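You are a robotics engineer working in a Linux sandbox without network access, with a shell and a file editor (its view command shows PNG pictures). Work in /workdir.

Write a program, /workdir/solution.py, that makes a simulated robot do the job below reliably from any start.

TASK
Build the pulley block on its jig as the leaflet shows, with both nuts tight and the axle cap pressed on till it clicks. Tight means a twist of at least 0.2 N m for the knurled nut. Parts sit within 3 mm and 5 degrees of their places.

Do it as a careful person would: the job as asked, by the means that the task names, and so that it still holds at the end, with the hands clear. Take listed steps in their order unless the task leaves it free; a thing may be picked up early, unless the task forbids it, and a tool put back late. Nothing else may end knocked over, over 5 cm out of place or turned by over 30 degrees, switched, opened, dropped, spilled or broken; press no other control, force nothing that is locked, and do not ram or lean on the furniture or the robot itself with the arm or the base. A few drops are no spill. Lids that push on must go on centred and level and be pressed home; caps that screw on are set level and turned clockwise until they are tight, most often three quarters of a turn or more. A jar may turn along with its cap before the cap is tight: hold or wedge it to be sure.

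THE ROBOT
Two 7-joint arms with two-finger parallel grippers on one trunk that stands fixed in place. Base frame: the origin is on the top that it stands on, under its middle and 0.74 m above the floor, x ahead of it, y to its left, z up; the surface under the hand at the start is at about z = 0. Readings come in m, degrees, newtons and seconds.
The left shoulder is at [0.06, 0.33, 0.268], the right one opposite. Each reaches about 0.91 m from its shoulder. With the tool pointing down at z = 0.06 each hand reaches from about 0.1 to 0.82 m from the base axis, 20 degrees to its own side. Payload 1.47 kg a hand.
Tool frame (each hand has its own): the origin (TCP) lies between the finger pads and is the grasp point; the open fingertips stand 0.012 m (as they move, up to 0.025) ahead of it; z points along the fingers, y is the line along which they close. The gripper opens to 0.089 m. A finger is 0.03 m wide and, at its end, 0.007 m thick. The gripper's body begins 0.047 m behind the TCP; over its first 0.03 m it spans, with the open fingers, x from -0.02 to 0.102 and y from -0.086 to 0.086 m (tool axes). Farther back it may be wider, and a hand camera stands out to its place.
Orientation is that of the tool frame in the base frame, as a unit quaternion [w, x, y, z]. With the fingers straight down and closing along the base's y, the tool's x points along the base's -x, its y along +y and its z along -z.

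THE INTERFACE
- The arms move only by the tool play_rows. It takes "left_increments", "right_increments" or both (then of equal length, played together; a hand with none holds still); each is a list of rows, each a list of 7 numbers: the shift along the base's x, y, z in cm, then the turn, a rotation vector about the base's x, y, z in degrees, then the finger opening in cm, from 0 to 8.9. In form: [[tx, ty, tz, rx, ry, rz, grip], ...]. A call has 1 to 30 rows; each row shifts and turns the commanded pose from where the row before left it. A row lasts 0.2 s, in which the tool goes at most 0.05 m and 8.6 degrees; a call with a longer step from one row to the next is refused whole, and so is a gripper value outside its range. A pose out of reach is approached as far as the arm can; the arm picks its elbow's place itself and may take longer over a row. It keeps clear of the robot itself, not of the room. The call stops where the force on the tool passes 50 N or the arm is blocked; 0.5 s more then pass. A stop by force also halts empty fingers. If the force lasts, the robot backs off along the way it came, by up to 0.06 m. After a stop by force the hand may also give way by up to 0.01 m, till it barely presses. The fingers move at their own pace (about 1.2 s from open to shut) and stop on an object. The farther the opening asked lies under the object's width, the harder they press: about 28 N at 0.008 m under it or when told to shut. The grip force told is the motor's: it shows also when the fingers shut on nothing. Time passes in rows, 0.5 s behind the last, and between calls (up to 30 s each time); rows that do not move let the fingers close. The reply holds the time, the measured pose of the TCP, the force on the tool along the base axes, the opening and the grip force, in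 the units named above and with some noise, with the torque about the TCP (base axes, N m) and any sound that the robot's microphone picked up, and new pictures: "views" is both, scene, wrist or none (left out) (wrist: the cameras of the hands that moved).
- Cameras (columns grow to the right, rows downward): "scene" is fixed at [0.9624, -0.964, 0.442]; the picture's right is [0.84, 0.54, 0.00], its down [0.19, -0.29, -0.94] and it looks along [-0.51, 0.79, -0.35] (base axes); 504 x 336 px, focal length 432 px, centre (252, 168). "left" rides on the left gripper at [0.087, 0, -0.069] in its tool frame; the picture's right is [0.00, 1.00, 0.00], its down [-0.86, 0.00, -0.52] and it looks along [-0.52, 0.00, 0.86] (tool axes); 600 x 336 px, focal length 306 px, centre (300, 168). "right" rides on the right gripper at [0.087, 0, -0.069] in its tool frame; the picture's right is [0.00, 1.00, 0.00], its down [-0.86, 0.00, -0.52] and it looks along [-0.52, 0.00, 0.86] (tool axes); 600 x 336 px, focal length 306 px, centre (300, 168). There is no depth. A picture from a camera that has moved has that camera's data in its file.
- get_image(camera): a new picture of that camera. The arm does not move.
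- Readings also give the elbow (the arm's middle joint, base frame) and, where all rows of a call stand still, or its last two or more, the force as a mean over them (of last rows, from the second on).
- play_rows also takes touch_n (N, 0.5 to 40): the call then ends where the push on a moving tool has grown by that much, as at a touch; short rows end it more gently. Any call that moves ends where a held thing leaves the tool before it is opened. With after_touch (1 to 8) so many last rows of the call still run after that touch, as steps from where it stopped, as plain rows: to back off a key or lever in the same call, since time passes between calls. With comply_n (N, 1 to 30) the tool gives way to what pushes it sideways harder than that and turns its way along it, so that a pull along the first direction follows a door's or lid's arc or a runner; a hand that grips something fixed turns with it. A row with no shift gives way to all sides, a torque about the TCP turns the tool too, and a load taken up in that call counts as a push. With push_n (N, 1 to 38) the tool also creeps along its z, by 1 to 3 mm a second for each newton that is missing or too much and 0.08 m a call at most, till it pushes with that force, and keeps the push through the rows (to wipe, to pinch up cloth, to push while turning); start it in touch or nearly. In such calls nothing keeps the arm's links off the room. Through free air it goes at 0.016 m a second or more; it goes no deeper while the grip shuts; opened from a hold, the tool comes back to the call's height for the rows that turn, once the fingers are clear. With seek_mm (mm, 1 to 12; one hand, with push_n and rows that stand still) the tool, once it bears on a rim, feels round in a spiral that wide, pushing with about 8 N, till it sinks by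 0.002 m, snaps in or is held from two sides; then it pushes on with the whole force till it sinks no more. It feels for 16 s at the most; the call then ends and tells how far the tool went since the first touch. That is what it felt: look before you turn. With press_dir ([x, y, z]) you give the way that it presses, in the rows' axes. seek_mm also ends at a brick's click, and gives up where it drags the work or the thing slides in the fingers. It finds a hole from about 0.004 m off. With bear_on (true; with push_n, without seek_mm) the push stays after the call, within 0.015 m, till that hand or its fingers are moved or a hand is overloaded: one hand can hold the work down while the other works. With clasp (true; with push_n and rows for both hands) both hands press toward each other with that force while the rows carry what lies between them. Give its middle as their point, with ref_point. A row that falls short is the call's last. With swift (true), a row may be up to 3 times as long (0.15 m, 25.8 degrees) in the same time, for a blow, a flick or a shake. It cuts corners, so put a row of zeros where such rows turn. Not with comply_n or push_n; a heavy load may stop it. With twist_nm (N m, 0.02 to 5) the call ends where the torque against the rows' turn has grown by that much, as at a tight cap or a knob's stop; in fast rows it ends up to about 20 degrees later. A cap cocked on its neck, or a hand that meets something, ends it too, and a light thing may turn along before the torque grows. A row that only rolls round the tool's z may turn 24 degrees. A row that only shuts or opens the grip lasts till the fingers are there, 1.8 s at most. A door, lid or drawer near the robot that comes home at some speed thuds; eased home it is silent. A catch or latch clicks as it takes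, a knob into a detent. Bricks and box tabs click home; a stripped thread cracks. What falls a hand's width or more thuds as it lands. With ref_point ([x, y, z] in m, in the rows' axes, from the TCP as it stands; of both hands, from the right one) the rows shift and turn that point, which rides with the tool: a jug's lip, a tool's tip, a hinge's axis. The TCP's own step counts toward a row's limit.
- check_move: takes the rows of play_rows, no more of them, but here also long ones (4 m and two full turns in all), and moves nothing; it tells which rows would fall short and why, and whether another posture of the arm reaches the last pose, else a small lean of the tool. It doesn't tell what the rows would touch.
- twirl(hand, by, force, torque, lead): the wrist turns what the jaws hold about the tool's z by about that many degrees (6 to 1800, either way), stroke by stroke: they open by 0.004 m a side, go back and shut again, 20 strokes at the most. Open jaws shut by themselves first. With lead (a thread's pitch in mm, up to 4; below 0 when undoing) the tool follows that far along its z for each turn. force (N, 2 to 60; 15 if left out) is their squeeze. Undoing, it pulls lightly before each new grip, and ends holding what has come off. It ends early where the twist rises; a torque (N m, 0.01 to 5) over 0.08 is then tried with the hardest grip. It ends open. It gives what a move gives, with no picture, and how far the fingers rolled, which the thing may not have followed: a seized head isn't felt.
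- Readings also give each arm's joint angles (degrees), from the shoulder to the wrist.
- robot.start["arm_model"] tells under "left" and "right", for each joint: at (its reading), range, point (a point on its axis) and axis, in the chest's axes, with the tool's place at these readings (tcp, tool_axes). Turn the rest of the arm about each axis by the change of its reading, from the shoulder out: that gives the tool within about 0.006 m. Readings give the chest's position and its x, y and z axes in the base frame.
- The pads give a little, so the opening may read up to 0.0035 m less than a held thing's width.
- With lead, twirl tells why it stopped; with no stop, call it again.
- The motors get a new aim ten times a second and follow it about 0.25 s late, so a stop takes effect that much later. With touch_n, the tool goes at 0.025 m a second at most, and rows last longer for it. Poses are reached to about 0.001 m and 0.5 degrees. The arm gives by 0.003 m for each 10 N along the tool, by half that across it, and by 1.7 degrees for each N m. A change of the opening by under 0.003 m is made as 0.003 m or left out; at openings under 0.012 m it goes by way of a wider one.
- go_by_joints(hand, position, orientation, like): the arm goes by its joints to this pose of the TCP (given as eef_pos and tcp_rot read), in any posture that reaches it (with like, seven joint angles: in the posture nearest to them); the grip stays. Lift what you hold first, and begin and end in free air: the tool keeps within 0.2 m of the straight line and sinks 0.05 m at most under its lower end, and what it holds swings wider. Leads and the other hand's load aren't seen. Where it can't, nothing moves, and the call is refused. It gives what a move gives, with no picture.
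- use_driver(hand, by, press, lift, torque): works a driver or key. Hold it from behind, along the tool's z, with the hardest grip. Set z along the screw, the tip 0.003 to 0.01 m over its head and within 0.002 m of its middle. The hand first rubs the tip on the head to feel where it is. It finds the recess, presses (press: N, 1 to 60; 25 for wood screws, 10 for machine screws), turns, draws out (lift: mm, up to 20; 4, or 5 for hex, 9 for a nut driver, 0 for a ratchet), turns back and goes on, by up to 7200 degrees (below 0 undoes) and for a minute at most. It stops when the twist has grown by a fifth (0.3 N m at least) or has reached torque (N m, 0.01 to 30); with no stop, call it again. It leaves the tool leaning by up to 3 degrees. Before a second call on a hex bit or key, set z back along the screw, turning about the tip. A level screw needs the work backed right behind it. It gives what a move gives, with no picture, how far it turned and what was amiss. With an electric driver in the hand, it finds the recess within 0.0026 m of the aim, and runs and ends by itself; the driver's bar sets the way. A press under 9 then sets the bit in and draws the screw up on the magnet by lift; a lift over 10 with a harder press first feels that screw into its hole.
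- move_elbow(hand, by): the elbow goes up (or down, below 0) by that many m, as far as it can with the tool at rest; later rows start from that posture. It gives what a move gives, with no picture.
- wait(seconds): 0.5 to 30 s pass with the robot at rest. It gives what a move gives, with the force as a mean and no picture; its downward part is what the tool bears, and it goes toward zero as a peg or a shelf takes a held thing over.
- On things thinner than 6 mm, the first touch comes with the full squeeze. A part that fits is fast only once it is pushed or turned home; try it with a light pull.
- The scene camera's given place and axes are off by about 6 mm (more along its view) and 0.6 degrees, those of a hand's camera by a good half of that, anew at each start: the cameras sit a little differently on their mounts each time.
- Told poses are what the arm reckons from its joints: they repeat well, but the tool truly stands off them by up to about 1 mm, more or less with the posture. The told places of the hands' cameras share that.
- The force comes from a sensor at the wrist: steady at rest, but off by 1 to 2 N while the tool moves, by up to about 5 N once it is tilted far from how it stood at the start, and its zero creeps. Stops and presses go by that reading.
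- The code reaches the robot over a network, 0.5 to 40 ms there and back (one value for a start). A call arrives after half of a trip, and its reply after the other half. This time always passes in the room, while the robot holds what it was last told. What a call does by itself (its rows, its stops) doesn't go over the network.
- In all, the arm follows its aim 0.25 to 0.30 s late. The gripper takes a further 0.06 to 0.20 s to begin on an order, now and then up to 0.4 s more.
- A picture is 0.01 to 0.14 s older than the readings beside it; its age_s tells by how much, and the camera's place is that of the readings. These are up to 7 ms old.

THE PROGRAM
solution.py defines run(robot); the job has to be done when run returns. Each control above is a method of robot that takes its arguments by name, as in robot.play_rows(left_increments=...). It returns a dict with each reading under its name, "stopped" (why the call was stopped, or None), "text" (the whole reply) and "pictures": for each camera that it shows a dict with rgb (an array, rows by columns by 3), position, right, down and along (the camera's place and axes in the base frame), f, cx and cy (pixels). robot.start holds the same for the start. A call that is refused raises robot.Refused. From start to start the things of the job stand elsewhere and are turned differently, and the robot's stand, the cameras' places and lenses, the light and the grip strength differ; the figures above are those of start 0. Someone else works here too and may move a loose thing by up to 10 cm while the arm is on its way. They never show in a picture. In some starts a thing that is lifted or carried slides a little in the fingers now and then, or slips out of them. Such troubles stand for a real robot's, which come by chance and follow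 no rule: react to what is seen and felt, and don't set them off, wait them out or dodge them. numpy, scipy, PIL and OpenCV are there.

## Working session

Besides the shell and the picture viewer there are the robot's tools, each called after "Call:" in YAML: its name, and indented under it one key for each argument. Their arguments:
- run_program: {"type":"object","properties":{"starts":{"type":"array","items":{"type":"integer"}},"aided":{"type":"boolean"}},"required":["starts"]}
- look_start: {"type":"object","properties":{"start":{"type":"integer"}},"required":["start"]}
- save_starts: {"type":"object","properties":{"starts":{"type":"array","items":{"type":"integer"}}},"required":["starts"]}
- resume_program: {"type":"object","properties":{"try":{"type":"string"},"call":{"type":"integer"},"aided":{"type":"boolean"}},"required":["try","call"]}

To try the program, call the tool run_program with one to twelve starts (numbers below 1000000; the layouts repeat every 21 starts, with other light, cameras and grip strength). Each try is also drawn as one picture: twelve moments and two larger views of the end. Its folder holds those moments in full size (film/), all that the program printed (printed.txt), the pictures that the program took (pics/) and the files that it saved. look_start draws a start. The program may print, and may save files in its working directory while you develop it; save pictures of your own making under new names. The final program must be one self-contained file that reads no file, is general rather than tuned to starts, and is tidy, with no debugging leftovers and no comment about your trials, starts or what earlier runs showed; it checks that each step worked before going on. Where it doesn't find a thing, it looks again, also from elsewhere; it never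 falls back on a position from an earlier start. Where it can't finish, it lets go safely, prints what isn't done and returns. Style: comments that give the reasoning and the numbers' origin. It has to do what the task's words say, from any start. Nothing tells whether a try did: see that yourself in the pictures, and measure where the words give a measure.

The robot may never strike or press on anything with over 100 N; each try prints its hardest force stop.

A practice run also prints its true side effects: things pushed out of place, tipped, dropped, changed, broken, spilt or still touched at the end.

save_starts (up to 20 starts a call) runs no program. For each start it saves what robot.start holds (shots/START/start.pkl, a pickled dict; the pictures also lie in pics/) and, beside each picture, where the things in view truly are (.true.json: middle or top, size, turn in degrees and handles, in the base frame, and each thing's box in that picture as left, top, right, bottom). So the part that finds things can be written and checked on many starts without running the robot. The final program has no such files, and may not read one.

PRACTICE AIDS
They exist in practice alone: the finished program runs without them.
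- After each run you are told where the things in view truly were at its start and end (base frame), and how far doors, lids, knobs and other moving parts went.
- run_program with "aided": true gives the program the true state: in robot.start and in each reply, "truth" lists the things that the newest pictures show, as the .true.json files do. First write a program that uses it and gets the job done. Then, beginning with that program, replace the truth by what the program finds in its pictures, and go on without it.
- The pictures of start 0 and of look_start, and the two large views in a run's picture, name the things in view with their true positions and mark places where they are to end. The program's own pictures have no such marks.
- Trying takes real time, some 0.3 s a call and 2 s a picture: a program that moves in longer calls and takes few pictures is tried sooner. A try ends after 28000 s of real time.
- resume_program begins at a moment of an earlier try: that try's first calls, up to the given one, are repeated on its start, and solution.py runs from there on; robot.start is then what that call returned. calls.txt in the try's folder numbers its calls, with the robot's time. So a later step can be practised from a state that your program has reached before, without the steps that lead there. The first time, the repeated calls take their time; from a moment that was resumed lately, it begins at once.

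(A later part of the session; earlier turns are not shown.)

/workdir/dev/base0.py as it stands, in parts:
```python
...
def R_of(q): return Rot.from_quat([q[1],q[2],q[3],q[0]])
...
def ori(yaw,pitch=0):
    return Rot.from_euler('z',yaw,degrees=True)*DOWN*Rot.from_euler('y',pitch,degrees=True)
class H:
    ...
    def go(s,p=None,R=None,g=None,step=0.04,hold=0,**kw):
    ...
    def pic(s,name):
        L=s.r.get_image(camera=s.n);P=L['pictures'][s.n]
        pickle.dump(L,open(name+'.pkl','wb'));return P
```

View /workdir/view/a.png

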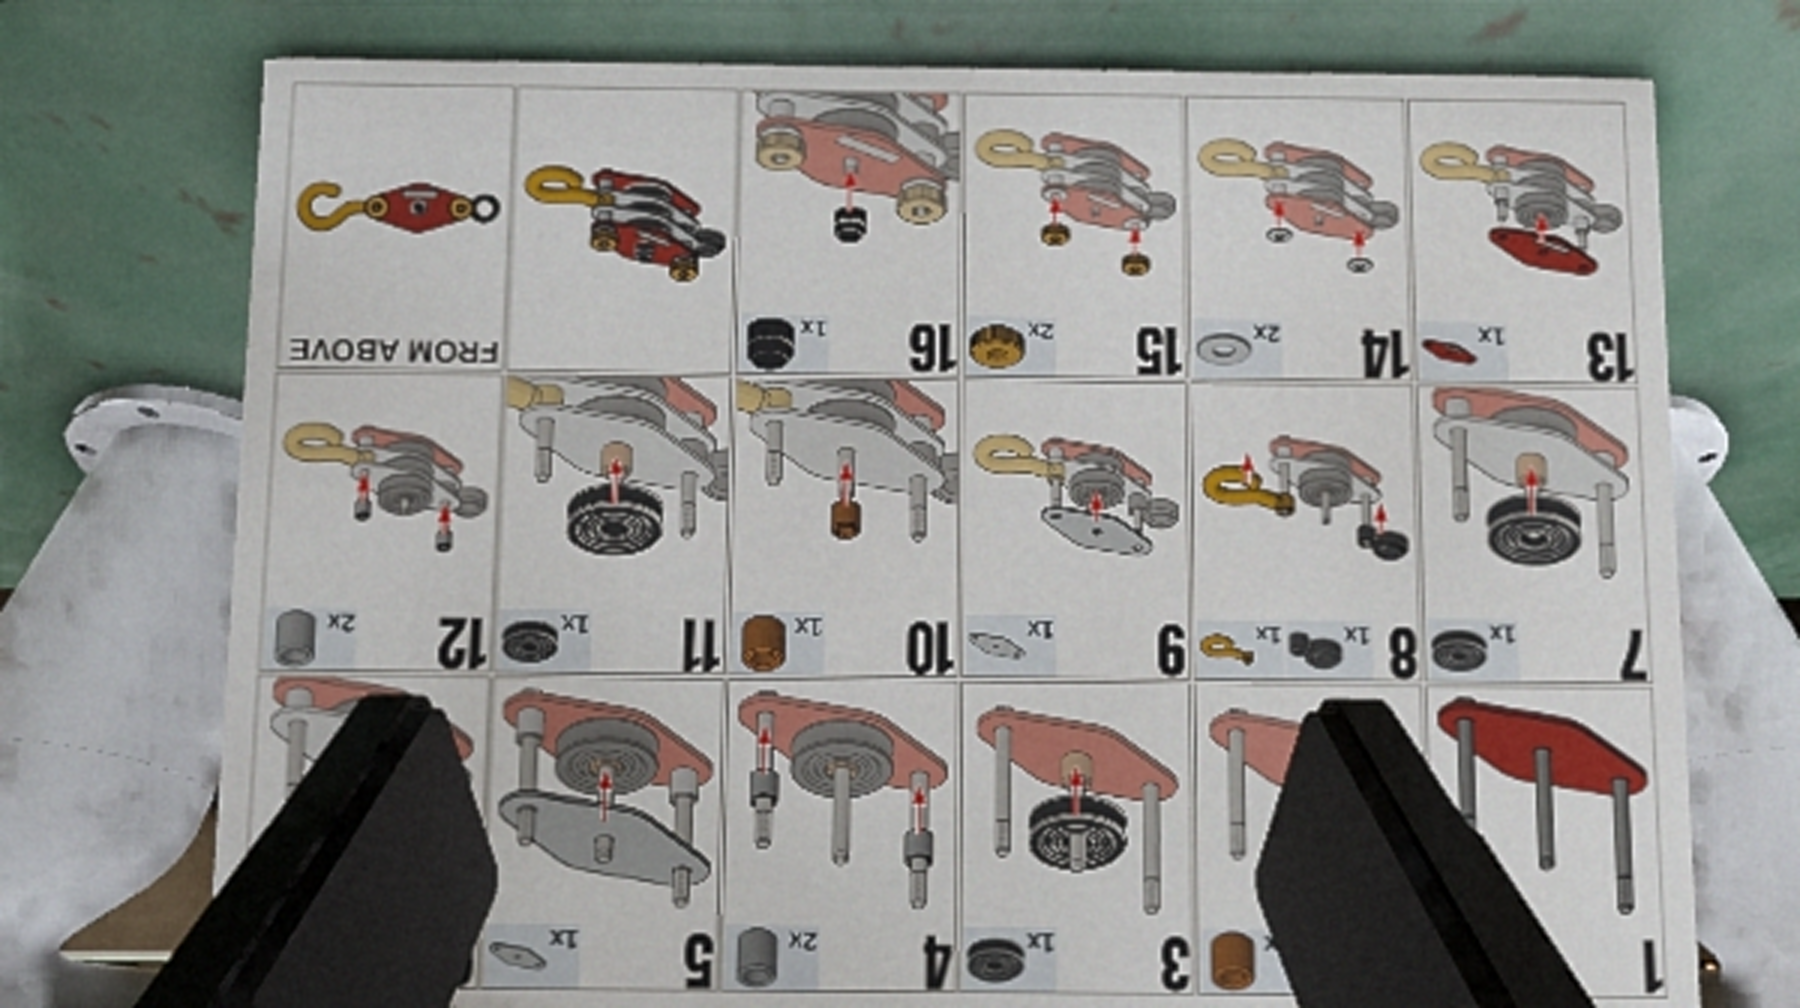

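View /workdir/view/b.png

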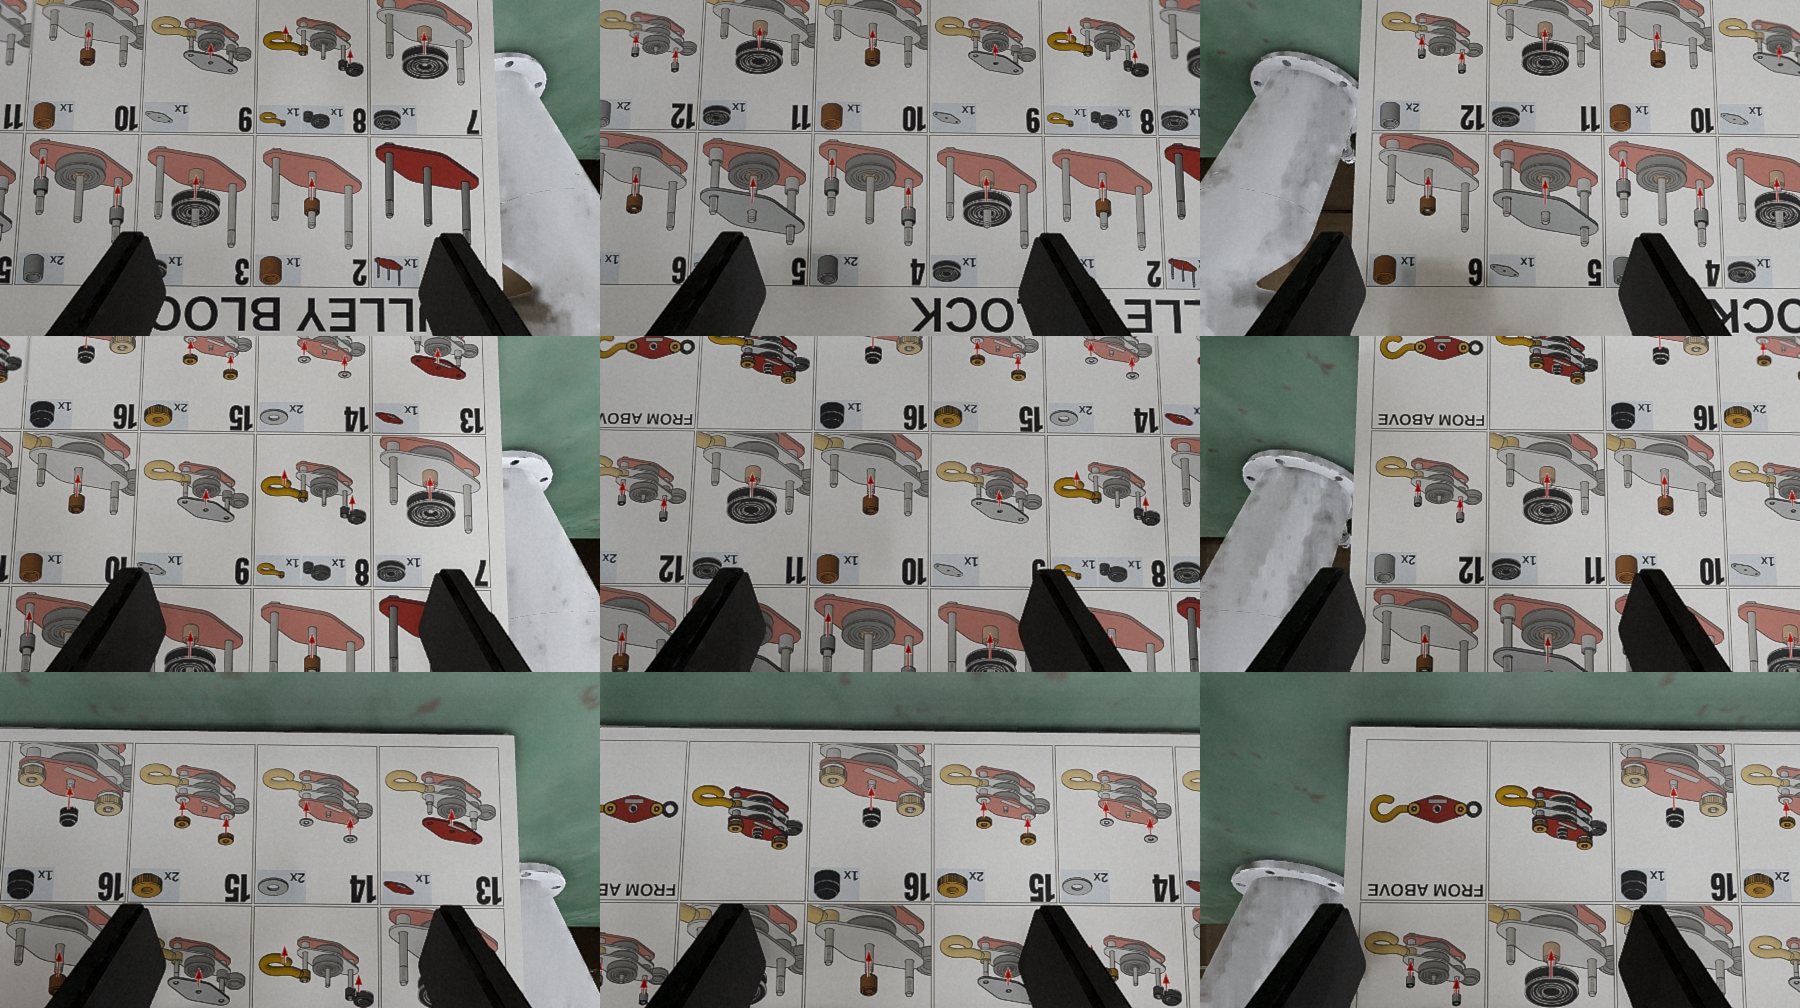

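```bash
cd /workdir; python3 - <<'E'
import pickle
L=pickle.load(open('runs/003_start0/leaf_all.pkl','rb'))
t=L['truth']
for x in (t if isinstance(t,list) else t['things']):
    if x['name'] in('leaflet','studded block cheek','axle cap','knurled nut') or 'jig' in x['name'] or 'rack' in x['name']: print(x)
print([x['name'] for x in t])
E
cat dev/base0.py - > solution.py <<'E'
CAM=np.array([0.087,0,-0.069])
def over(h,pt,dist,yaw,pitch,name):
    R=ori(yaw,pitch)
    al=R.apply([-0.5165,0,0.856])
    p=np.array(pt)-al*dist-R.apply(CAM)
    h.go([h.p[0],h.p[1],max(h.p[2],0.17)]);h.go([p[0],p[1],max(p[2],0.17)],R);h.go(p,R,hold=1);h.pic(name)
def run(robot):
    L=H(robot,'left');Rr=H(robot,'right')
    L.go([0.42,0.35,0.25],ori(90))
    over(Rr,[0.48,-0.05,0.03],0.25,-90,0,'jig0')
    over(Rr,[0.48,-0.05,0.08],0.15,-90,0,'jig1')
    over(Rr,[0.48,-0.05,0.08],0.15,-180,0,'jig2')
    over(Rr,[0.48,-0.05,0.03],0.25,-180,31,'jig3')
    over(Rr,[0.48,-0.05,0.06],0.17,-180,-30,'jig4')
    over(Rr,[0.383,-0.155,0.016],0.15,-270,0,'wash0')
    over(Rr,[0.383,-0.155,0.016],0.17,-270,31,'wash1')
    over(Rr,[0.445,-0.32,0.02],0.19,-90,31,'plate0')
    over(Rr,[0.553,-0.521,0.01],0.17,-90,31,'hook0')
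    over(Rr,[0.553,-0.521,0.01],0.14,-90,-10,'hook1')
    over(Rr,[0.357,-0.572,0.01],0.16,-180,31,'eye0')
    over(Rr,[0.357,-0.572,0.01],0.13,-180,-10,'eye1')
    Rr.go([0.4,-0.4,0.2],ori(-180))
    for n,p in dict(bush=[0.501,0.453],sheave=[0.615,0.245],spacer=[0.578,0.339],nut=[0.48,0.245],cap=[0.626,0.165]).items():
        over(L,p+[0.012],0.15,180,31,n+'0')
        over(L,p+[0.012],0.115,180,-15,n+'1')
    L.go([0.45,0.16,0.25],ori(180))
    over(L,[0.24,0.14,0.06],0.12,180,-25,'leaf')
    L.go([0.4,0.2,0.25],ori(180))
    L.go([0.5,0.1,0.25],ori(270,-59))
    Rr.go([0.5,-0.05,0.21],ori(-90),g=1.6,hold=6);L.pic('grip0')
    Rr.go(g=6,hold=6);L.pic('grip1')
    Rr.go(R=ori(-180),g=1.6);L.pic('grip2')
E
```

```text
{'name': 'knurled nut', 'centre': [0.48, 0.245, 0.007], 'size': [0.027, 0.027, 0.014], 'yaw': 111.0, 'tilt': 0, 'foot_top_z': [0.0, 0.014]}
{'name': 'knurled nut', 'centre': [0.479, 0.317, 0.007], 'size': [0.027, 0.027, 0.014], 'yaw': -138.0, 'tilt': 0, 'foot_top_z': [0.0, 0.014]}
{'name': 'axle cap', 'centre': [0.626, 0.165, 0.008], 'size': [0.018, 0.018, 0.015], 'yaw': -43.0, 'tilt': 0, 'foot_top_z': [0.0, 0.015]}
{'name': 'leaflet', 'centre': [0.176, -0.019, 0.133], 'size': [0.42, 0.193, 0.265], 'yaw': 89.0, 'tilt': 0, 'foot_top_z': [0.0, 0.265]}
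{'name': 'studded block cheek', 'centre': [0.48, -0.05, 0.061], 'size': [0.122, 0.058, 0.086], 'yaw': 90.0, 'tilt': 0, 'foot_top_z': [0.018, 0.104]}
['iron sheave', 'steel spacer', 'divider plate', 'iron sheave', 'load hook', 'rope eye', 'divider plate', 'iron sheave', 'outer cheek', 'flat washer', 'flat washer', 'knurled nut', 'knurled nut', 'axle cap', 'leaflet', 'studded block cheek']
```

Call:
run_program:
  starts: [0]
  aided: true

```text
start 0: the program ran to its end; ended at 128 s after 103 calls; force stops 0; side effects: none; picture: runs/004_start0/film.png
truly, at the start (base frame, m): bronze bush middle [0.501, 0.453, 0.008], turned 101.0 degrees; iron sheave middle [0.603, 0.053, 0.007], turned -113.0 degrees; steel spacer middle [0.354, 0.012, 0.008], turned -101.0 degrees; steel spacer middle [0.578, 0.339, 0.008], turned -153.0 degrees; divider plate middle [0.526, -0.336, 0.02], turned 85.0 degrees; bronze bush middle [0.308, 0.271, 0.008], turned 117.0 degrees; iron sheave middle [0.615, 0.245, 0.007], turned 108.0 degrees; load hook middle [0.553, -0.521, 0.008], turned -58.0 degrees; rope eye middle [0.357, -0.572, 0.008], turned 78.0 degrees; divider plate middle [0.445, -0.305, 0.02], turned 88.0 degrees; iron sheave middle [0.354, 0.186, 0.007], turned -162.0 degrees; steel spacer middle [0.387, 0.399, 0.008], turned -156.0 degrees; steel spacer middle [0.434, 0.166, 0.008], turned -85.0 degrees; outer cheek middle [0.366, -0.336, 0.02], turned 88.0 degrees; flat washer middle [0.383, -0.185, 0.016], turned 90.0 degrees; flat washer middle [0.382, -0.125, 0.016], turned 89.0 degrees
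truly, at the end (base frame, m): iron sheave middle [0.603, 0.053, 0.007], turned -113.0 degrees; steel spacer middle [0.354, 0.012, 0.008], turned -101.0 degrees; divider plate middle [0.526, -0.336, 0.02], turned 85.0 degrees; bronze bush middle [0.308, 0.271, 0.008], turned 117.0 degrees; iron sheave middle [0.615, 0.245, 0.007], turned 108.0 degrees; load hook middle [0.553, -0.521, 0.008], turned -58.0 degrees; rope eye middle [0.357, -0.572, 0.008], turned 78.0 degrees; divider plate middle [0.445, -0.305, 0.02], turned 88.0 degrees; iron sheave middle [0.354, 0.186, 0.007], turned -162.0 degrees; steel spacer middle [0.434, 0.166, 0.008], turned -85.0 degrees; outer cheek middle [0.366, -0.336, 0.02], turned 88.0 degrees; flat washer middle [0.383, -0.185, 0.016], turned 90.0 degrees; flat washer middle [0.382, -0.125, 0.016], turned 89.0 degrees; knurled nut middle [0.48, 0.245, 0.007], turned 111.0 degrees; knurled nut middle [0.479, 0.317, 0.007], turned -138.0 degrees; axle cap middle [0.626, 0.165, 0.008], turned -43.0 degrees
```

```bash
cd /workdir; cat > dev/u.py <<'E'
import pickle,numpy as np,cv2,glob
np.set_printoptions(precision=4,suppress=True,linewidth=160)
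def load(run,n):
    L=pickle.load(open(glob.glob(f'/workdir/runs/{run}*/{n}.pkl')[0],'rb'));return L
def pic(run,n): return list(load(run,n)['pictures'].values())[0]
def im(run,n): return pic(run,n)['rgb'][:,:,::-1].copy()
def grid(ims,cols):
    ims=list(ims)
    while len(ims)%cols: ims.append(np.zeros_like(ims[0]))
    return np.vstack([np.hstack(ims[i:i+cols]) for i in range(0,len(ims),cols)])
def crop(i,u,v,w,h,s):
    c=cv2.getRectSubPix(i,(w,h),(int(u)-0.5*(w%2==0),int(v)-0.5*(h%2==0)));return cv2.resize(c,None,fx=s,fy=s,interpolation=cv2.INTER_CUBIC)
def bp(p,u,v,z=0):
    r=p['along']+p['right']*(u-p['cx'])/p['f']+p['down']*(v-p['cy'])/p['f']
    return p['position']+r*(z-p['position'][2])/r[2]
E
cat > dev/t.py <<'E'
from u import *
r='004'
cv2.imwrite('view/a.png',grid([im(r,n) for n in 'jig0 jig1 jig2 jig3 jig4 wash0 wash1 plate0 leaf grip0 grip1 grip2'.split()],3))
A=grid([crop(im(r,n+k),300,168,s,s,360/s) for k in '01' for n,s in (('bush',72),('spacer',72),('cap',72),('nut',90),('sheave',180))],5)
B=grid([crop(im(r,n),300,168,s,s,450/s) for n,s in (('hook0',225),('hook1',300),('eye0',150),('eye1',150))],4)
cv2.imwrite('view/b.png',np.vstack([A,B]))
E
python3 dev/t.py
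```

```text
(no output)
```

View /workdir/view/a.png

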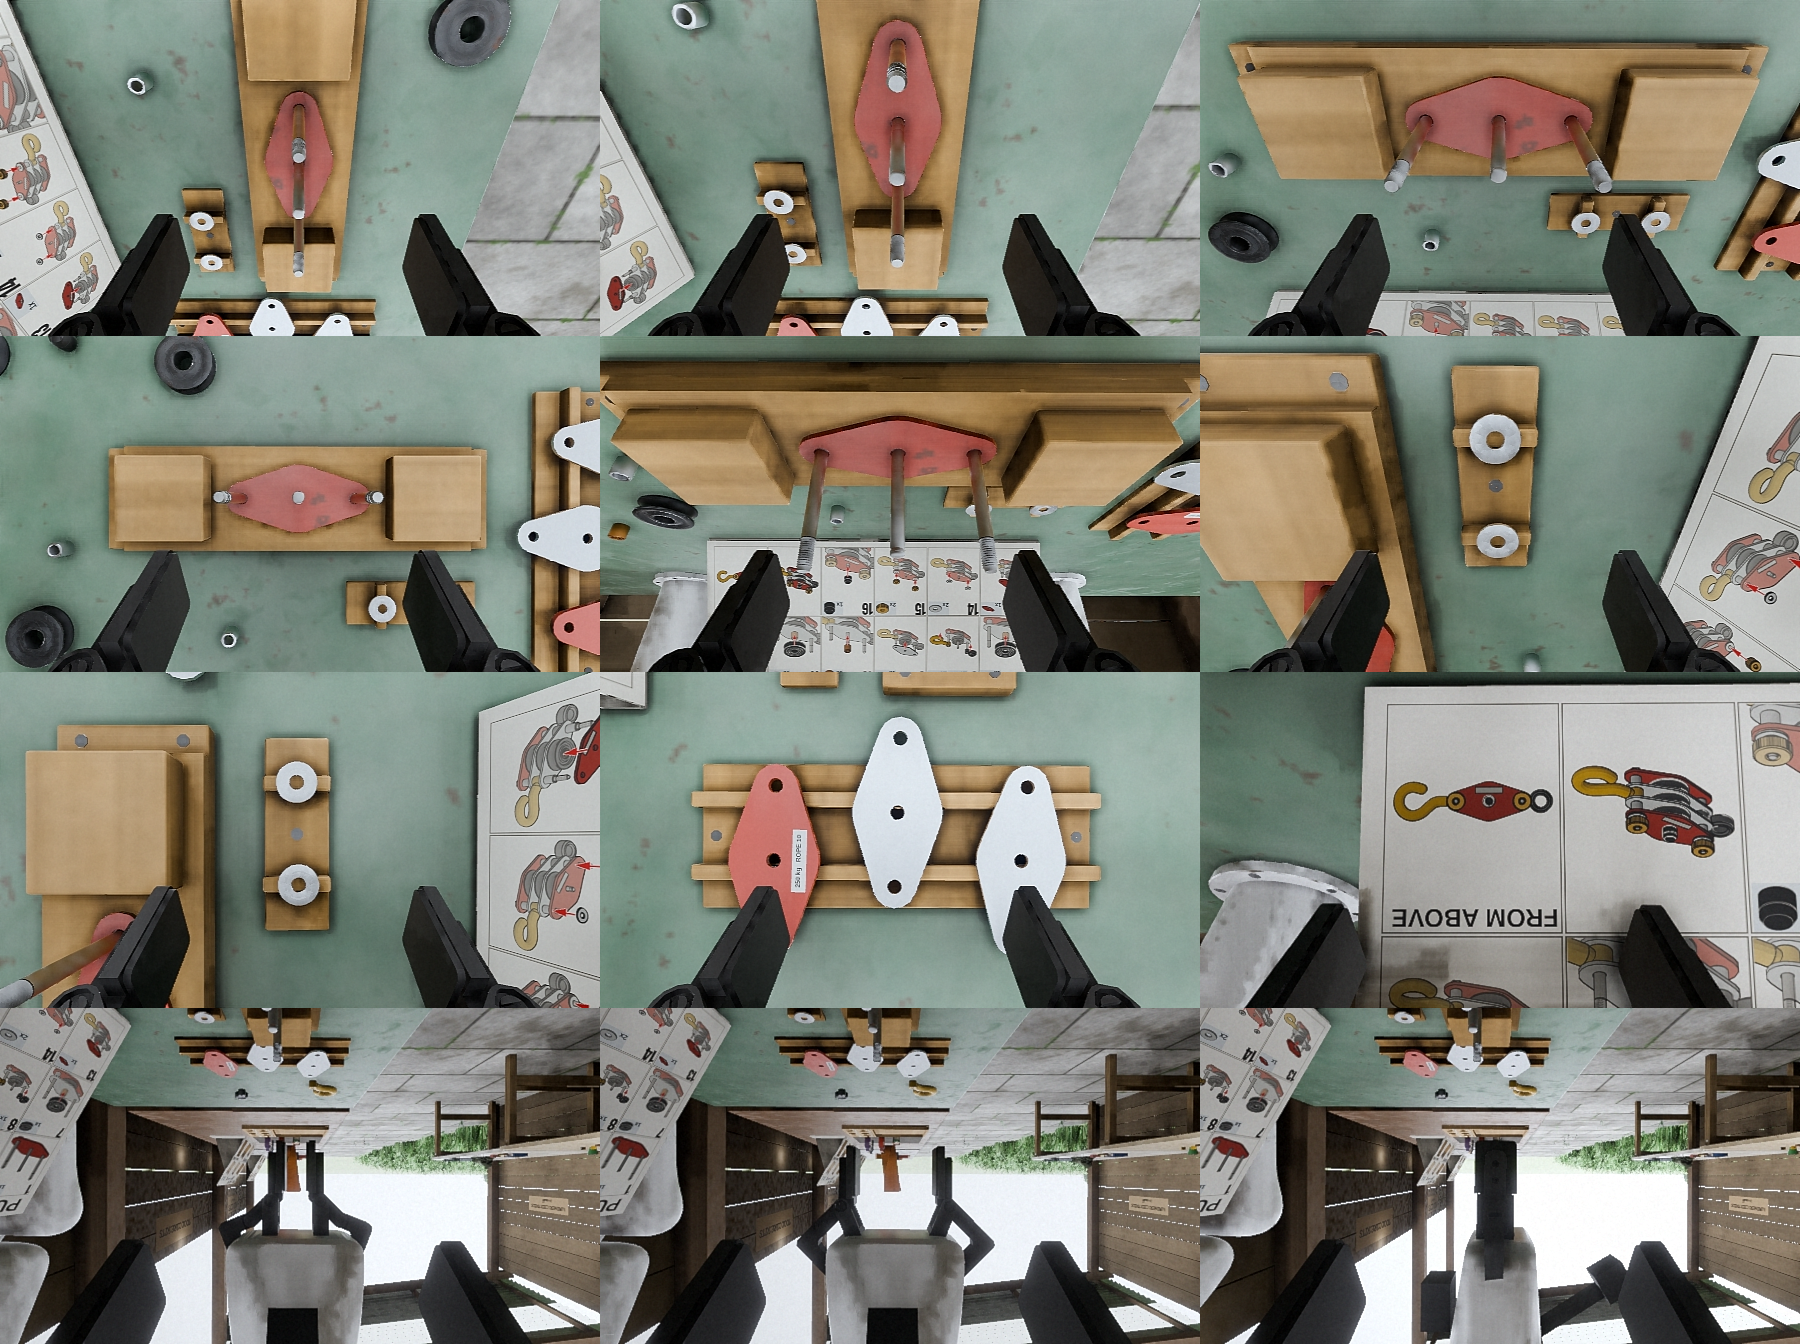

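View /workdir/view/b.png

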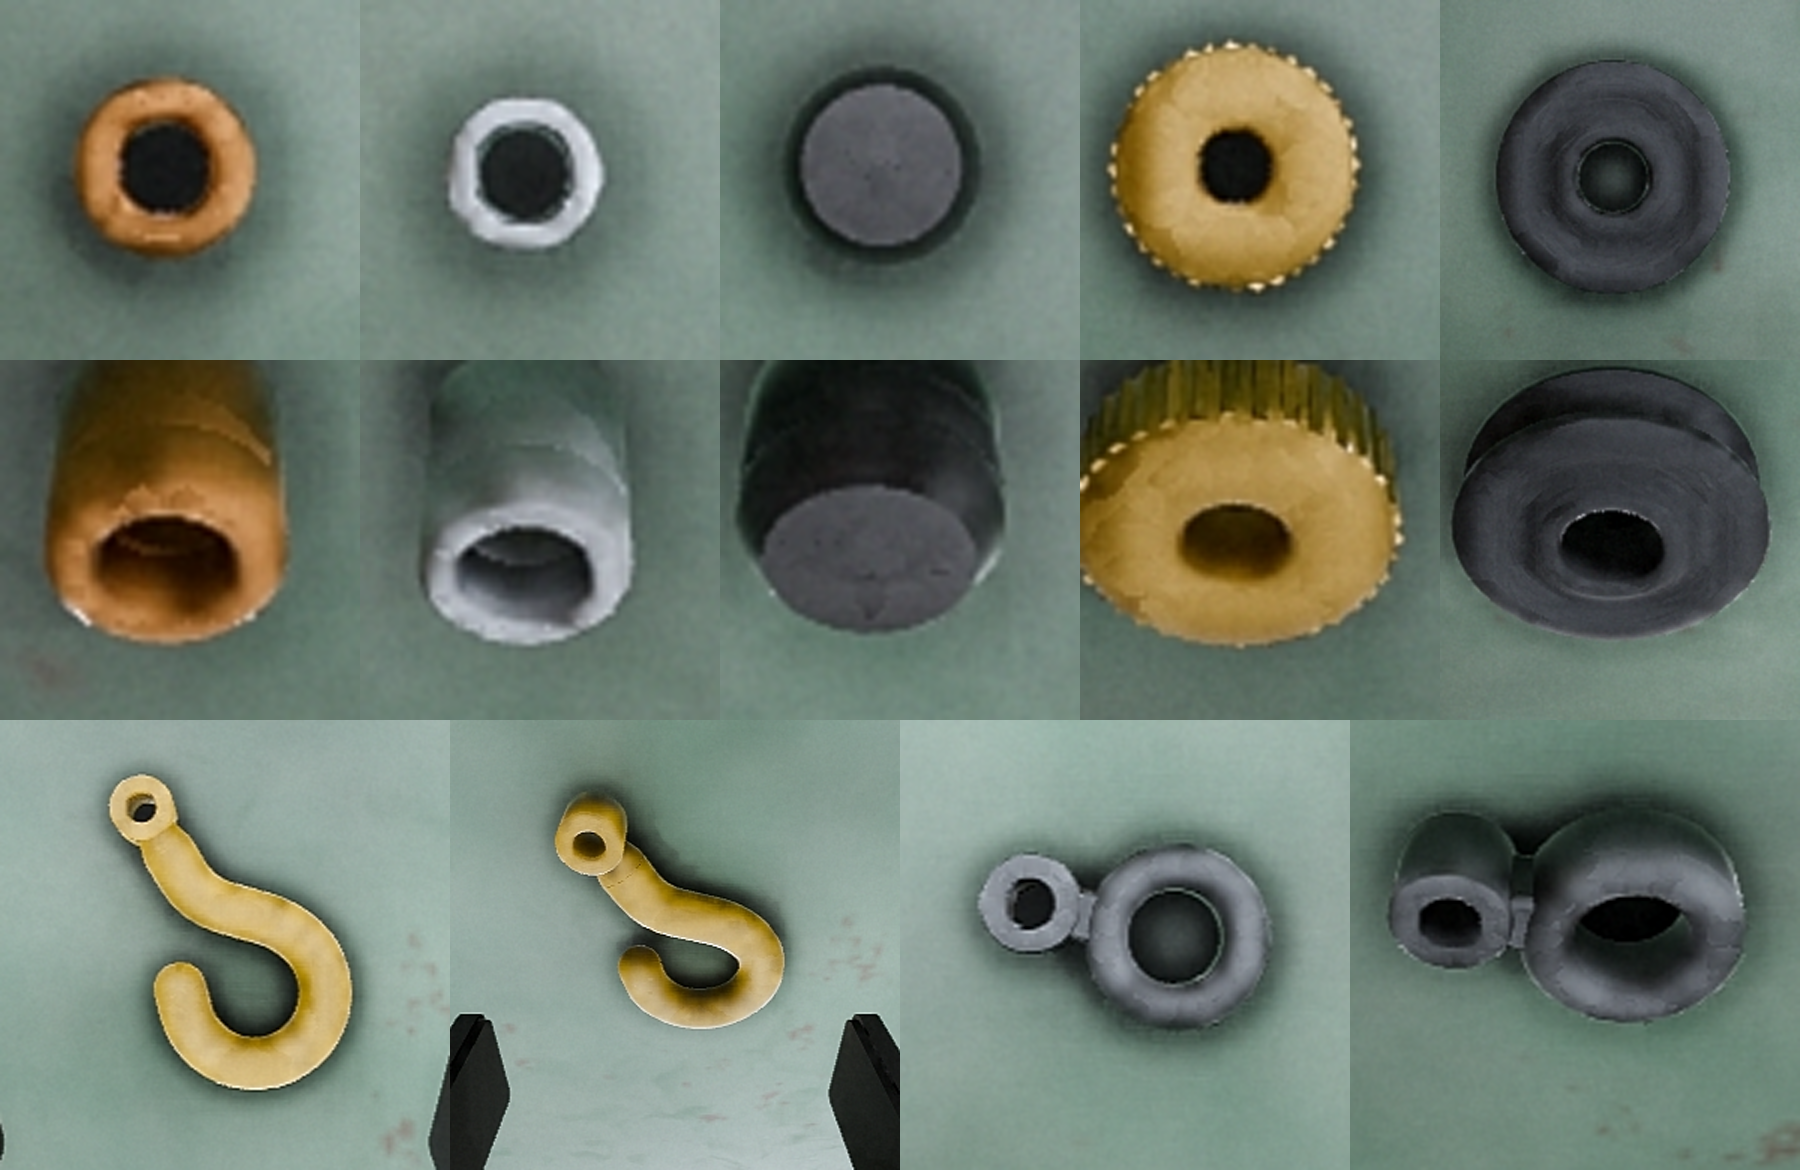

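```bash
cd /workdir; cat > dev/ba0.py <<'E'
from u import *
import itertools,sys
from scipy.optimize import least_squares
from scipy.spatial.transform import Rotation as Rot
def getp(runs,hand):
    out=[]
    for r in runs:
        for f in sorted(glob.glob(f'/workdir/runs/{r}*/*.pkl')):
            L=pickle.load(open(f,'rb'))
            if hand in L['pictures'] and 'grip' not in f:
                p=L['pictures'][hand];p['L']=L;p['name']=f;out.append(p)
    return out
for hand in('left','right'):
    P=getp(['003','004'],hand)
    for p in P[:3]:
        L=p['L'];q=L[hand+'_tcp_rot'];R=Rot.from_quat([*q[1:],q[0]])
        print(R.inv().apply(p['position']-L[hand+'_eef_pos']),R.inv().apply(p['along']),R.inv().apply(p['right']),p['age_s'])
    s=cv2.SIFT_create(contrastThreshold=0.015,enable_precise_upscale=True)
    K=[s.detectAndCompute(cv2.cvtColor(p['rgb'],cv2.COLOR_RGB2GRAY),None) for p in P]
    M=[]
    for i,j in itertools.combinations(range(len(P)),2):
        for a,b in cv2.BFMatcher().knnMatch(K[i][1],K[j][1],k=2):
            if a.distance<0.7*b.distance:M.append((i,j,*K[i][0][a.queryIdx].pt,*K[j][0][a.trainIdx].pt))
    M=np.array(M);A=np.array([np.c_[p['right'],p['down'],p['along']] for p in P]);C=np.array([p['position'] for p in P])
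    def res(x,M,full=False):
        x=np.r_[x,np.zeros(10-len(x))]
        dR=Rot.from_rotvec(x[3:6],degrees=True).as_matrix();o=[];d=[]
        for k in(0,1):
            i=M[:,k].astype(int);uv=(M[:,2+2*k:4+2*k]-[299.5+x[8],167.5+x[9]])/(305.5*(1+x[6]/100))
            uv=uv*(1+x[7]/100*(uv**2).sum(1))[:,None]
            r=np.einsum('nij,nj->ni',A[i],np.c_[uv,np.ones(len(M))]@dR.T);d.append(r/np.linalg.norm(r,axis=1)[:,None]);o.append(C[i]+A[i]@(x[:3]/1000))
        n=np.cross(d[0],d[1]);nn=np.linalg.norm(n,axis=1);b=o[1]-o[0]
        t0=(np.cross(b,d[1])*n).sum(1)/nn**2;t1=(np.cross(b,d[0])*n).sum(1)/nn**2
        e=(b*n).sum(1)/nn/np.hypot(t0,t1)*305
        return (e,t0,t1,nn) if full else e
    e,t0,t1,nn=res(np.zeros(6),M,1);M=M[(abs(e)<10)&(t0>.08)&(t1>.08)&(t0<.6)&(t1<.6)&(nn>.1)]
    for n in(6,7,8,10):
        r=least_squares(res,np.zeros(n),args=(M,),loss='cauchy',f_scale=.3)
        print(hand,len(M),np.median(abs(r.fun)).round(3),r.x.round(3),(np.sqrt(np.diag(np.linalg.inv(r.jac.T@r.jac)))*.3).round(2))
E
cd dev; python3 ba0.py; cd ..; python3 - <<'E'
import json
for s in range(21):
    T=json.load(open(f'shots/{s}/pics/000_scene.true.json'))['things']
    print(s,[(t['centre'],t['tilt'],t['foot_top_z']) for t in T if 'washer' in t['name']],[(t['centre'][:2],t['yaw']) for t in T if t['name'] in('rope eye','load hook','outer cheek')])
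E
```

```text
0 [([0.383, -0.185, 0.016], 0, [0.015, 0.017]), ([0.382, -0.125, 0.016], 0, [0.015, 0.017])] [([0.553, -0.521], -58.0), ([0.357, -0.572], 78.0), ([0.366, -0.336], 88.0)]
1 [([0.393, -0.068, 0.006], 0, [0.005, 0.007]), ([0.383, -0.025, 0.016], 0, [0.015, 0.017])] [([0.499, -0.382], 67.0), ([0.592, -0.123], 71.0), ([0.356, -0.22], 90.0)]
2 [([0.38, -0.084, 0.016], 0, [0.015, 0.017])] [([0.403, -0.383], 7.0), ([0.289, -0.368], -173.0), ([0.356, -0.22], 90.0)]
3 [([0.377, -0.085, 0.016], 0, [0.015, 0.017])] [([0.529, -0.368], -23.0), ([0.303, -0.418], -63.0), ([0.356, -0.22], 90.0)]
4 [([0.387, -0.083, 0.016], 0, [0.015, 0.017])] [([0.477, -0.412], 134.0), ([0.299, -0.427], -169.0), ([0.356, -0.22], 90.0)]
5 [([0.382, -0.068, 0.006], 0, [0.005, 0.007])] [([0.598, -0.039], 121.0), ([0.268, -0.343], -119.0), ([0.356, -0.22], 90.0)]
6 [([0.392, -0.134, 0.016], 0, [0.015, 0.017])] [([0.518, -0.493], -5.0), ([0.366, -0.403], 160.0), ([0.356, -0.27], 90.0)]
7 [([0.378, -0.171, 0.011], 27, [0.005, 0.018]), ([0.383, -0.125, 0.016], 0, [0.015, 0.017])] [([0.392, -0.453], 25.0), ([0.227, -0.353], -142.0), ([0.356, -0.32], 90.0)]
8 [([0.376, -0.084, 0.016], 0, [0.015, 0.017])] [([0.517, -0.433], -145.0), ([0.381, -0.389], 107.0), ([0.356, -0.22], 90.0)]
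9 [([0.385, -0.186, 0.016], 0, [0.015, 0.017])] [([0.45, -0.586], 64.0), ([0.331, -0.086], 88.0), ([0.356, -0.32], 90.0)]
10 [([0.383, -0.185, 0.016], 0, [0.015, 0.017]), ([0.383, -0.125, 0.016], 0, [0.015, 0.017])] [([0.502, -0.457], -30.0), ([0.26, -0.503], -164.0), ([0.356, -0.32], 90.0)]
11 [([0.383, -0.135, 0.016], 0, [0.015, 0.017])] [([0.53, -0.453], -86.0), ([0.447, -0.356], 2.0), ([0.356, -0.27], 90.0)]
12 [([0.382, -0.134, 0.016], 0, [0.015, 0.017])] [([0.584, -0.487], -95.0), ([0.386, -0.413], 173.0), ([0.356, -0.27], 90.0)]
13 [([0.39, -0.137, 0.016], 0, [0.015, 0.017])] [([0.513, -0.486], -126.0), ([0.354, -0.414], -140.0), ([0.362, -0.285], 89.0)]
14 [([0.383, 0.015, 0.016], 0, [0.015, 0.017])] [([0.606, 0.045], 0.0), ([0.477, -0.229], -30.0), ([0.356, -0.12], 90.0)]
15 [([0.383, -0.085, 0.016], 0, [0.015, 0.017])] [([0.507, -0.394], -123.0), ([0.622, -0.17], -14.0), ([0.356, -0.236], 91.0)]
16 [([0.383, -0.085, 0.016], 0, [0.015, 0.017])] [([0.563, -0.418], 72.0), ([0.398, -0.347], 35.0), ([0.356, -0.22], 90.0)]
17 [([0.384, -0.081, 0.016], 0, [0.015, 0.017])] [([0.482, -0.383], 102.0), ([0.231, -0.257], -140.0), ([0.368, -0.205], 92.0)]
18 [([0.383, -0.085, 0.016], 0, [0.015, 0.017])] [([0.56, -0.37], -160.0), ([0.406, -0.35], 69.0), ([0.368, -0.208], 90.0)]
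19 [([0.383, -0.085, 0.016], 0, [0.015, 0.017]), ([0.389, -0.044, 0.006], 0, [0.005, 0.007])] [([0.465, -0.388], -80.0), ([0.224, -0.297], 0.0), ([0.356, -0.22], 90.0)]
20 [([0.376, -0.068, 0.006], 0, [0.005, 0.007])] [([0.432, -0.382], 146.0), ([0.221, -0.262], -111.0), ([0.356, -0.22], 90.0)]Traceback (most recent call last):
  File "/workdir/dev/ba0.py", line 16, in <module>
    L=p['L'];q=L[hand+'_tcp_rot'];R=Rot.from_quat([*q[1:],q[0]])
               ~^^^^^^^^^^^^^^^^^
KeyError: 'left_tcp_rot'
```

```bash
cd /workdir/dev; python3 - <<'E'
from u import *
from scipy.spatial.transform import Rotation as Rot
print({k:v for k,v in load('004','jig0').items() if k not in('pictures','truth')})
for s in (0,1,2,3,8):
  L=pickle.load(open(f'../shots/{s}/start.pkl','rb'))
  for hand in('left','right'):
    p=L['pictures'][hand];q=L[hand+'_tcp_rot'];R=Rot.from_quat([*q[1:],q[0]])
    print(s,R.inv().apply(p['position']-L[hand+'_eef_pos']),R.inv().apply(p['along']),R.inv().apply(p['right']),p['age_s'])
E
sed -i '/for p in P\[:3\]/,+2d' ba0.py; python3 ba0.py
```

```text
{'stopped': None, 'text': 'taken', 'taken': ''}
0 [ 0.086   0.0004 -0.0696] [-0.5163 -0.0009  0.8564] [-0.0022  1.     -0.0003] 0.019
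0 [ 0.0864 -0.0001 -0.0688] [-0.5171  0.0005  0.856 ] [-0.0008  1.     -0.001 ] 0.016
1 [ 0.0868  0.0005 -0.0696] [-0.5153 -0.0002  0.857 ] [-0.0011  1.     -0.0003] 0.123
1 [ 0.0865  0.0003 -0.0687] [-0.5157  0.      0.8568] [-0.0004  1.     -0.0002] 0.125
2 [ 0.0871 -0.0006 -0.0696] [-0.5167  0.0014  0.8562] [ 0.0009  1.     -0.0011] 0.032
2 [ 0.0871 -0.0004 -0.0686] [-0.5175  0.0012  0.8556] [ 0.0012  1.     -0.0008] 0.029
3 [ 0.086  -0.0003 -0.0689] [-0.5151  0.0003  0.8571] [0.0012 1.     0.0004] 0.029
3 [ 0.0861 -0.0001 -0.069 ] [-0.5163 -0.0015  0.8564] [-0.0006  1.      0.0014] 0.043
8 [ 0.0866 -0.0007 -0.0694] [-0.5163  0.0012  0.8564] [-0.0016  1.     -0.0024] 0.114
8 [ 0.0866 -0.0003 -0.0688] [-0.517   0.0012  0.856 ] [ 0.0003  1.     -0.0013] 0.132
left 5986 0.167 [ 28.192 -25.593  56.928   0.282   0.259  -0.34 ] [4.94 2.06 3.23 0.01 0.01 0.  ]
left 5986 0.171 [22.126 31.399 86.115  0.287  0.264 -0.332  0.241] [5.07 1.06 4.9  0.01 0.01 0.   0.05]
left 5986 0.171 [22.277 31.718 85.239  0.287  0.263 -0.332  0.242  0.037] [5.06 1.12 5.01 0.01 0.01 0.   0.05 0.03]
left 5986 0.167 [ 31.209 -26.667  58.251   0.294   0.229  -0.343   0.271   0.026  -0.321  -0.028] [6.11 2.25 3.52 0.02 0.02 0.   0.05 0.03 0.11 0.12]
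right 203 0.381 [ 1.015  2.792 -9.191 -0.026  0.156 -0.003] [0.5  0.27 0.8  0.05 0.08 0.06]
right 203 0.463 [ 0.995  1.573 -8.149 -0.354  0.062  0.029  1.59 ] [0.31 0.51 0.99 0.11 0.06 0.07 0.4 ]
right 203 0.403 [  0.759   0.884 -12.371  -0.574  -0.016   0.018   2.375  -1.361] [0.24 0.5  1.52 0.11 0.07 0.07 0.41 0.49]
right 203 0.312 [  0.274   2.94  -13.225  -0.688  -0.433   0.047   2.839  -2.136  -3.649   3.698] [0.37 0.68 1.62 0.15 0.12 0.06 0.47 0.54 0.93 1.23]
```

```bash
cd /workdir; cat >> dev/base0.py <<'E'
    def shot(s,name,hold=2):
        s.last=s.r.play_rows(**{s.n+'_increments':[[0]*6+[float(s.g)]]*hold},views='wrist')
        pickle.dump(s.last,open(name+'.pkl','wb'))
    def err(s,tag=''):
        L=s.last;n=s.n
        print(tag,'t',L['time_s'],'p',L[n+'_eef_pos'],'e',((np.array(L[n+'_eef_pos'])-s.p)*1000).round(1),(R_of(L[n+'_tcp_rot'])*s.R.inv()).as_rotvec(degrees=True).round(2),'F',L[n+'_force'],'M',L[n+'_moment'],'w',L[n+'_grip_width'],L[n+'_grip_force'],L.get('sound',''))
CAM=np.array([0.087,0,-0.069])
E
cat dev/base0.py - > solution.py <<'E'
def cal(h,sg):
    k=0
    for yaw in (90,180,270):
        R=ori(sg*yaw)
        for off in ([0.0,0,0.15],[-0.02,0.06,0.15],[-0.02,-0.06,0.15],[-0.04,0,0.22]):
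            p=np.array([0.48,-0.05,off[2]])-R.apply([off[0],off[1],0])
            h.go(p,R);h.err('moved');h.shot(f'cal_{h.n}_{k:02d}');h.err('  held');k+=1
def run(robot):
    L=H(robot,'left');Rr=H(robot,'right')
    L.go([0.42,0.35,0.25],ori(90))
    cal(Rr,-1)
    Rr.go([0.4,-0.4,0.25],ori(-180))
    cal(L,1)
    R=ori(90)
    b=np.array([0.501,0.453,0])
    L.go(b+[0,0,0.15],R,g=3.4)
    L.go(b+[0,0,0.07]-R.apply([0.05,0,0]));L.shot('b_look')
    L.go(b+[0,0,0.07]);L.shot('b_pre');L.err()
    for d in (0.0003,0.0003,-0.0003,-0.0003):
        L.go(L.p+[d,d,0]);L.err('small')
    L.go(b+[0,0,0.029]);L.shot('b_at');L.err()
    L.go(g=0);L.err('shut');L.shot('b_shut');L.err()
    L.go(b+[0,0,0.07]);L.shot('b_up');L.err()
    L.go(b+[0,0,0.15]);P=np.array([0.48,-0.05,0])
    L.go(P+[0,0,0.15]);L.shot('b_over');L.err()
    for dx,dy in ((0,0),(1,0),(-1,0),(0,1),(0,-1),(2,0),(-2,0),(0,2),(0,-2),(3,0),(-3,0),(0,3),(0,-3)):
        q=P+[dx/1000,dy/1000,0]
        L.go(q+[0,0,0.125],R,hold=1);L.err(f'off {dx} {dy}')
        L.go(q+[0,0,0.108],step=0.0015,touch_n=4);L.err('   down')
        L.go(hold=2);L.err('   rest')
        L.go([*L.p[:2],0.125],step=0.005)
    L.shot('b_after')
    L.go(P+[0,0,0.125],R,hold=1)
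    L.go(P+[0,0,0.045],step=0.004,touch_n=6);L.err('   down');print(L.last['text'][:300]);L.shot('b_down')
    L.go(g=2.4);L.go([*L.p[:2],0.15]);L.shot('b_done')
E
```

```text
(no output)
```

Call:
run_program:
  starts: [0]
  aided: true

```text
start 0: the program ran to its end; ended at 182 s after 127 calls; force stops 0; side effects: hoist leaflet is still touched; picture: runs/005_start0/film.png
truly, at the start (base frame, m): bronze bush middle [0.501, 0.453, 0.008], turned 101.0 degrees; iron sheave middle [0.603, 0.053, 0.007], turned -113.0 degrees; steel spacer middle [0.354, 0.012, 0.008], turned -101.0 degrees; steel spacer middle [0.578, 0.339, 0.008], turned -153.0 degrees; divider plate middle [0.526, -0.336, 0.02], turned 85.0 degrees; bronze bush middle [0.308, 0.271, 0.008], turned 117.0 degrees; iron sheave middle [0.615, 0.245, 0.007], turned 108.0 degrees; load hook middle [0.553, -0.521, 0.008], turned -58.0 degrees; rope eye middle [0.357, -0.572, 0.008], turned 78.0 degrees; divider plate middle [0.445, -0.305, 0.02], turned 88.0 degrees; iron sheave middle [0.354, 0.186, 0.007], turned -162.0 degrees; steel spacer middle [0.387, 0.399, 0.008], turned -156.0 degrees; steel spacer middle [0.434, 0.166, 0.008], turned -85.0 degrees; outer cheek middle [0.366, -0.336, 0.02], turned 88.0 degrees; flat washer middle [0.383, -0.185, 0.016], turned 90.0 degrees; flat washer middle [0.382, -0.125, 0.016], turned 89.0 degrees
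truly, at the end (base frame, m): iron sheave middle [0.603, 0.053, 0.007], turned -113.0 degrees; steel spacer middle [0.354, 0.012, 0.008], turned -101.0 degrees; divider plate middle [0.526, -0.336, 0.02], turned 85.0 degrees; iron sheave middle [0.615, 0.245, 0.007], turned 108.0 degrees; load hook middle [0.553, -0.521, 0.008], turned -58.0 degrees; rope eye middle [0.357, -0.572, 0.008], turned 78.0 degrees; divider plate middle [0.445, -0.305, 0.02], turned 88.0 degrees; iron sheave middle [0.376, 0.187, 0.007], turned -164.0 degrees; steel spacer middle [0.434, 0.166, 0.008], turned -85.0 degrees; outer cheek middle [0.366, -0.336, 0.02], turned 88.0 degrees; flat washer middle [0.383, -0.185, 0.016], turned 90.0 degrees; flat washer middle [0.382, -0.125, 0.016], turned 89.0 degrees; knurled nut middle [0.48, 0.245, 0.007], turned 111.0 degrees; knurled nut middle [0.479, 0.317, 0.007], turned -138.0 degrees; axle cap middle [0.626, 0.165, 0.008], turned -43.0 degrees; studded block cheek middle [0.48, -0.05, 0.061], turned 90.0 degrees
t t 140.8 p [0.5004, 0.254, 0.1537] e [ 20.4 306.   45.7] [-16.16 -17.83 -44.04] F [-0.5, -0.1, 0.0] M [0.02, -0.07, 0.01] w 0.0 22.9 
off 3 0 t 144.0 p [0.5036, 0.2567, 0.1721] e [ 20.6 306.7  47.1] [-16.23 -17.73 -44.09] F [-0.1, 0.3, 0.0] M [-0.03, -0.03, -0.02] w 0.0 23.1 
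   down t 147.0 p [0.504, 0.2573, 0.1562] e [ 21.  307.3  48.2] [-16.24 -17.91 -44.03] F [-0.2, 0.0, 0.0] M [0.01, -0.04, -0.01] w 0.0 22.8 
   rest t 148.1 p [0.504, 0.2571, 0.1562] e [ 21.  307.1  48.2] [-16.24 -17.91 -44.03] F [-0.3, 0.0, 0.1] M [0.01, -0.04, -0.01] w 0.0 22.8 
off -3 0 t 151.2 p [0.4971, 0.2556, 0.171] e [ 20.1 305.6  46. ] [-16.15 -17.82 -44.09] F [-0.2, -0.1, -0.3] M [0.01, -0.05, -0.01] w 0.0 22.4 
   down t 154.1 p [0.4975, 0.2549, 0.1536] e [ 20.5 304.9  45.6] [-16.15 -17.83 -44.19] F [0.0, -0.1, 0.3] M [0.03, 0.0, -0.01] w 0.0 22.2 
   rest t 155.3 p [0.4975, 0.2549, 0.1539] e [ 20.5 304.9  45.9] [-16.15 -17.83 -44.19] F [-0.1, 0.1, 0.1] M [0.01, -0.02, -0.01] w 0.0 23.2 
off 0 3 t 157.6 p [0.5002, 0.2582, 0.1708] e [ 20.2 305.2  45.8] [-16.23 -17.73 -44.09] F [-0.1, 0.4, 0.1] M [-0.05, -0.01, -0.03] w 0.0 22.8 
   down t 160.5 p [0.5007, 0.2582, 0.1536] e [ 20.7 305.2  45.6] [-16.15 -17.82 -44.09] F [-0.3, 0.1, 0.3] M [0.02, -0.04, 0.0] w 0.0 22.9 
   rest t 161.7 p [0.5007, 0.2583, 0.1538] e [ 20.7 305.3  45.8] [-16.15 -17.82 -44.09] F [-0.2, 0.2, 0.2] M [-0.01, -0.03, -0.01] w 0.0 22.6 
STOP stopped in row 1 (left hand): the arm was blocked (upper arm on something outside); the commanded pose is now the measured one
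off 0 -3 t 164.8 p [0.5009, 0.2542, 0.1761] e [0. 0. 0.] [0. 0. 0.] F [-0.2, -0.1, 0.2] M [0.04, -0.03, -0.01] w 0.0 22.9 
STOP stopped in row 4 (left hand): the arm was blocked (upper arm on something outside); the commanded pose is now the measured one
   down t 166.9 p [0.5006, 0.2463, 0.1805] e [0. 0. 0.] [0. 0. 0.] F [0.1, 0.3, -0.3] M [-0.06, 0.0, -0.03] w 0.0 23.0 
   rest t 168.1 p [0.5006, 0.2465, 0.1804] e [ 0.   0.2 -0.1] [ 0.17 -0.06 -0.02] F [0.1, 0.3, -0.3] M [-0.05, -0.01, -0.04] w 0.0 23.0 
   down t 177.3 p [0.5004, 0.2389, 0.0453] e [ 20.4 288.9   0.3] [-17.25 -19.26 -43.7 ] F [-0.2, 0.2, 0.0] M [-0.03, -0.02, -0.03] w 0.0 22.6 
time_s: 177.3
left_eef_pos: [0.5004, 0.2389, 0.0453]
left_tcp_rot: [0.012, -0.378, 0.9, -0.218]
left_force: [-0.2, 0.2, 0.0]
left_moment: [-0.03, -0.02, -0.03]
left_grip_width: 0.0
left_grip_force: 22.6
left_joint angles: [84.0, 77.5, -89.3, 137.6, 104.5, 92.2, 171.2]
left_elbow: [0.1422, 0.0511, 0.
```

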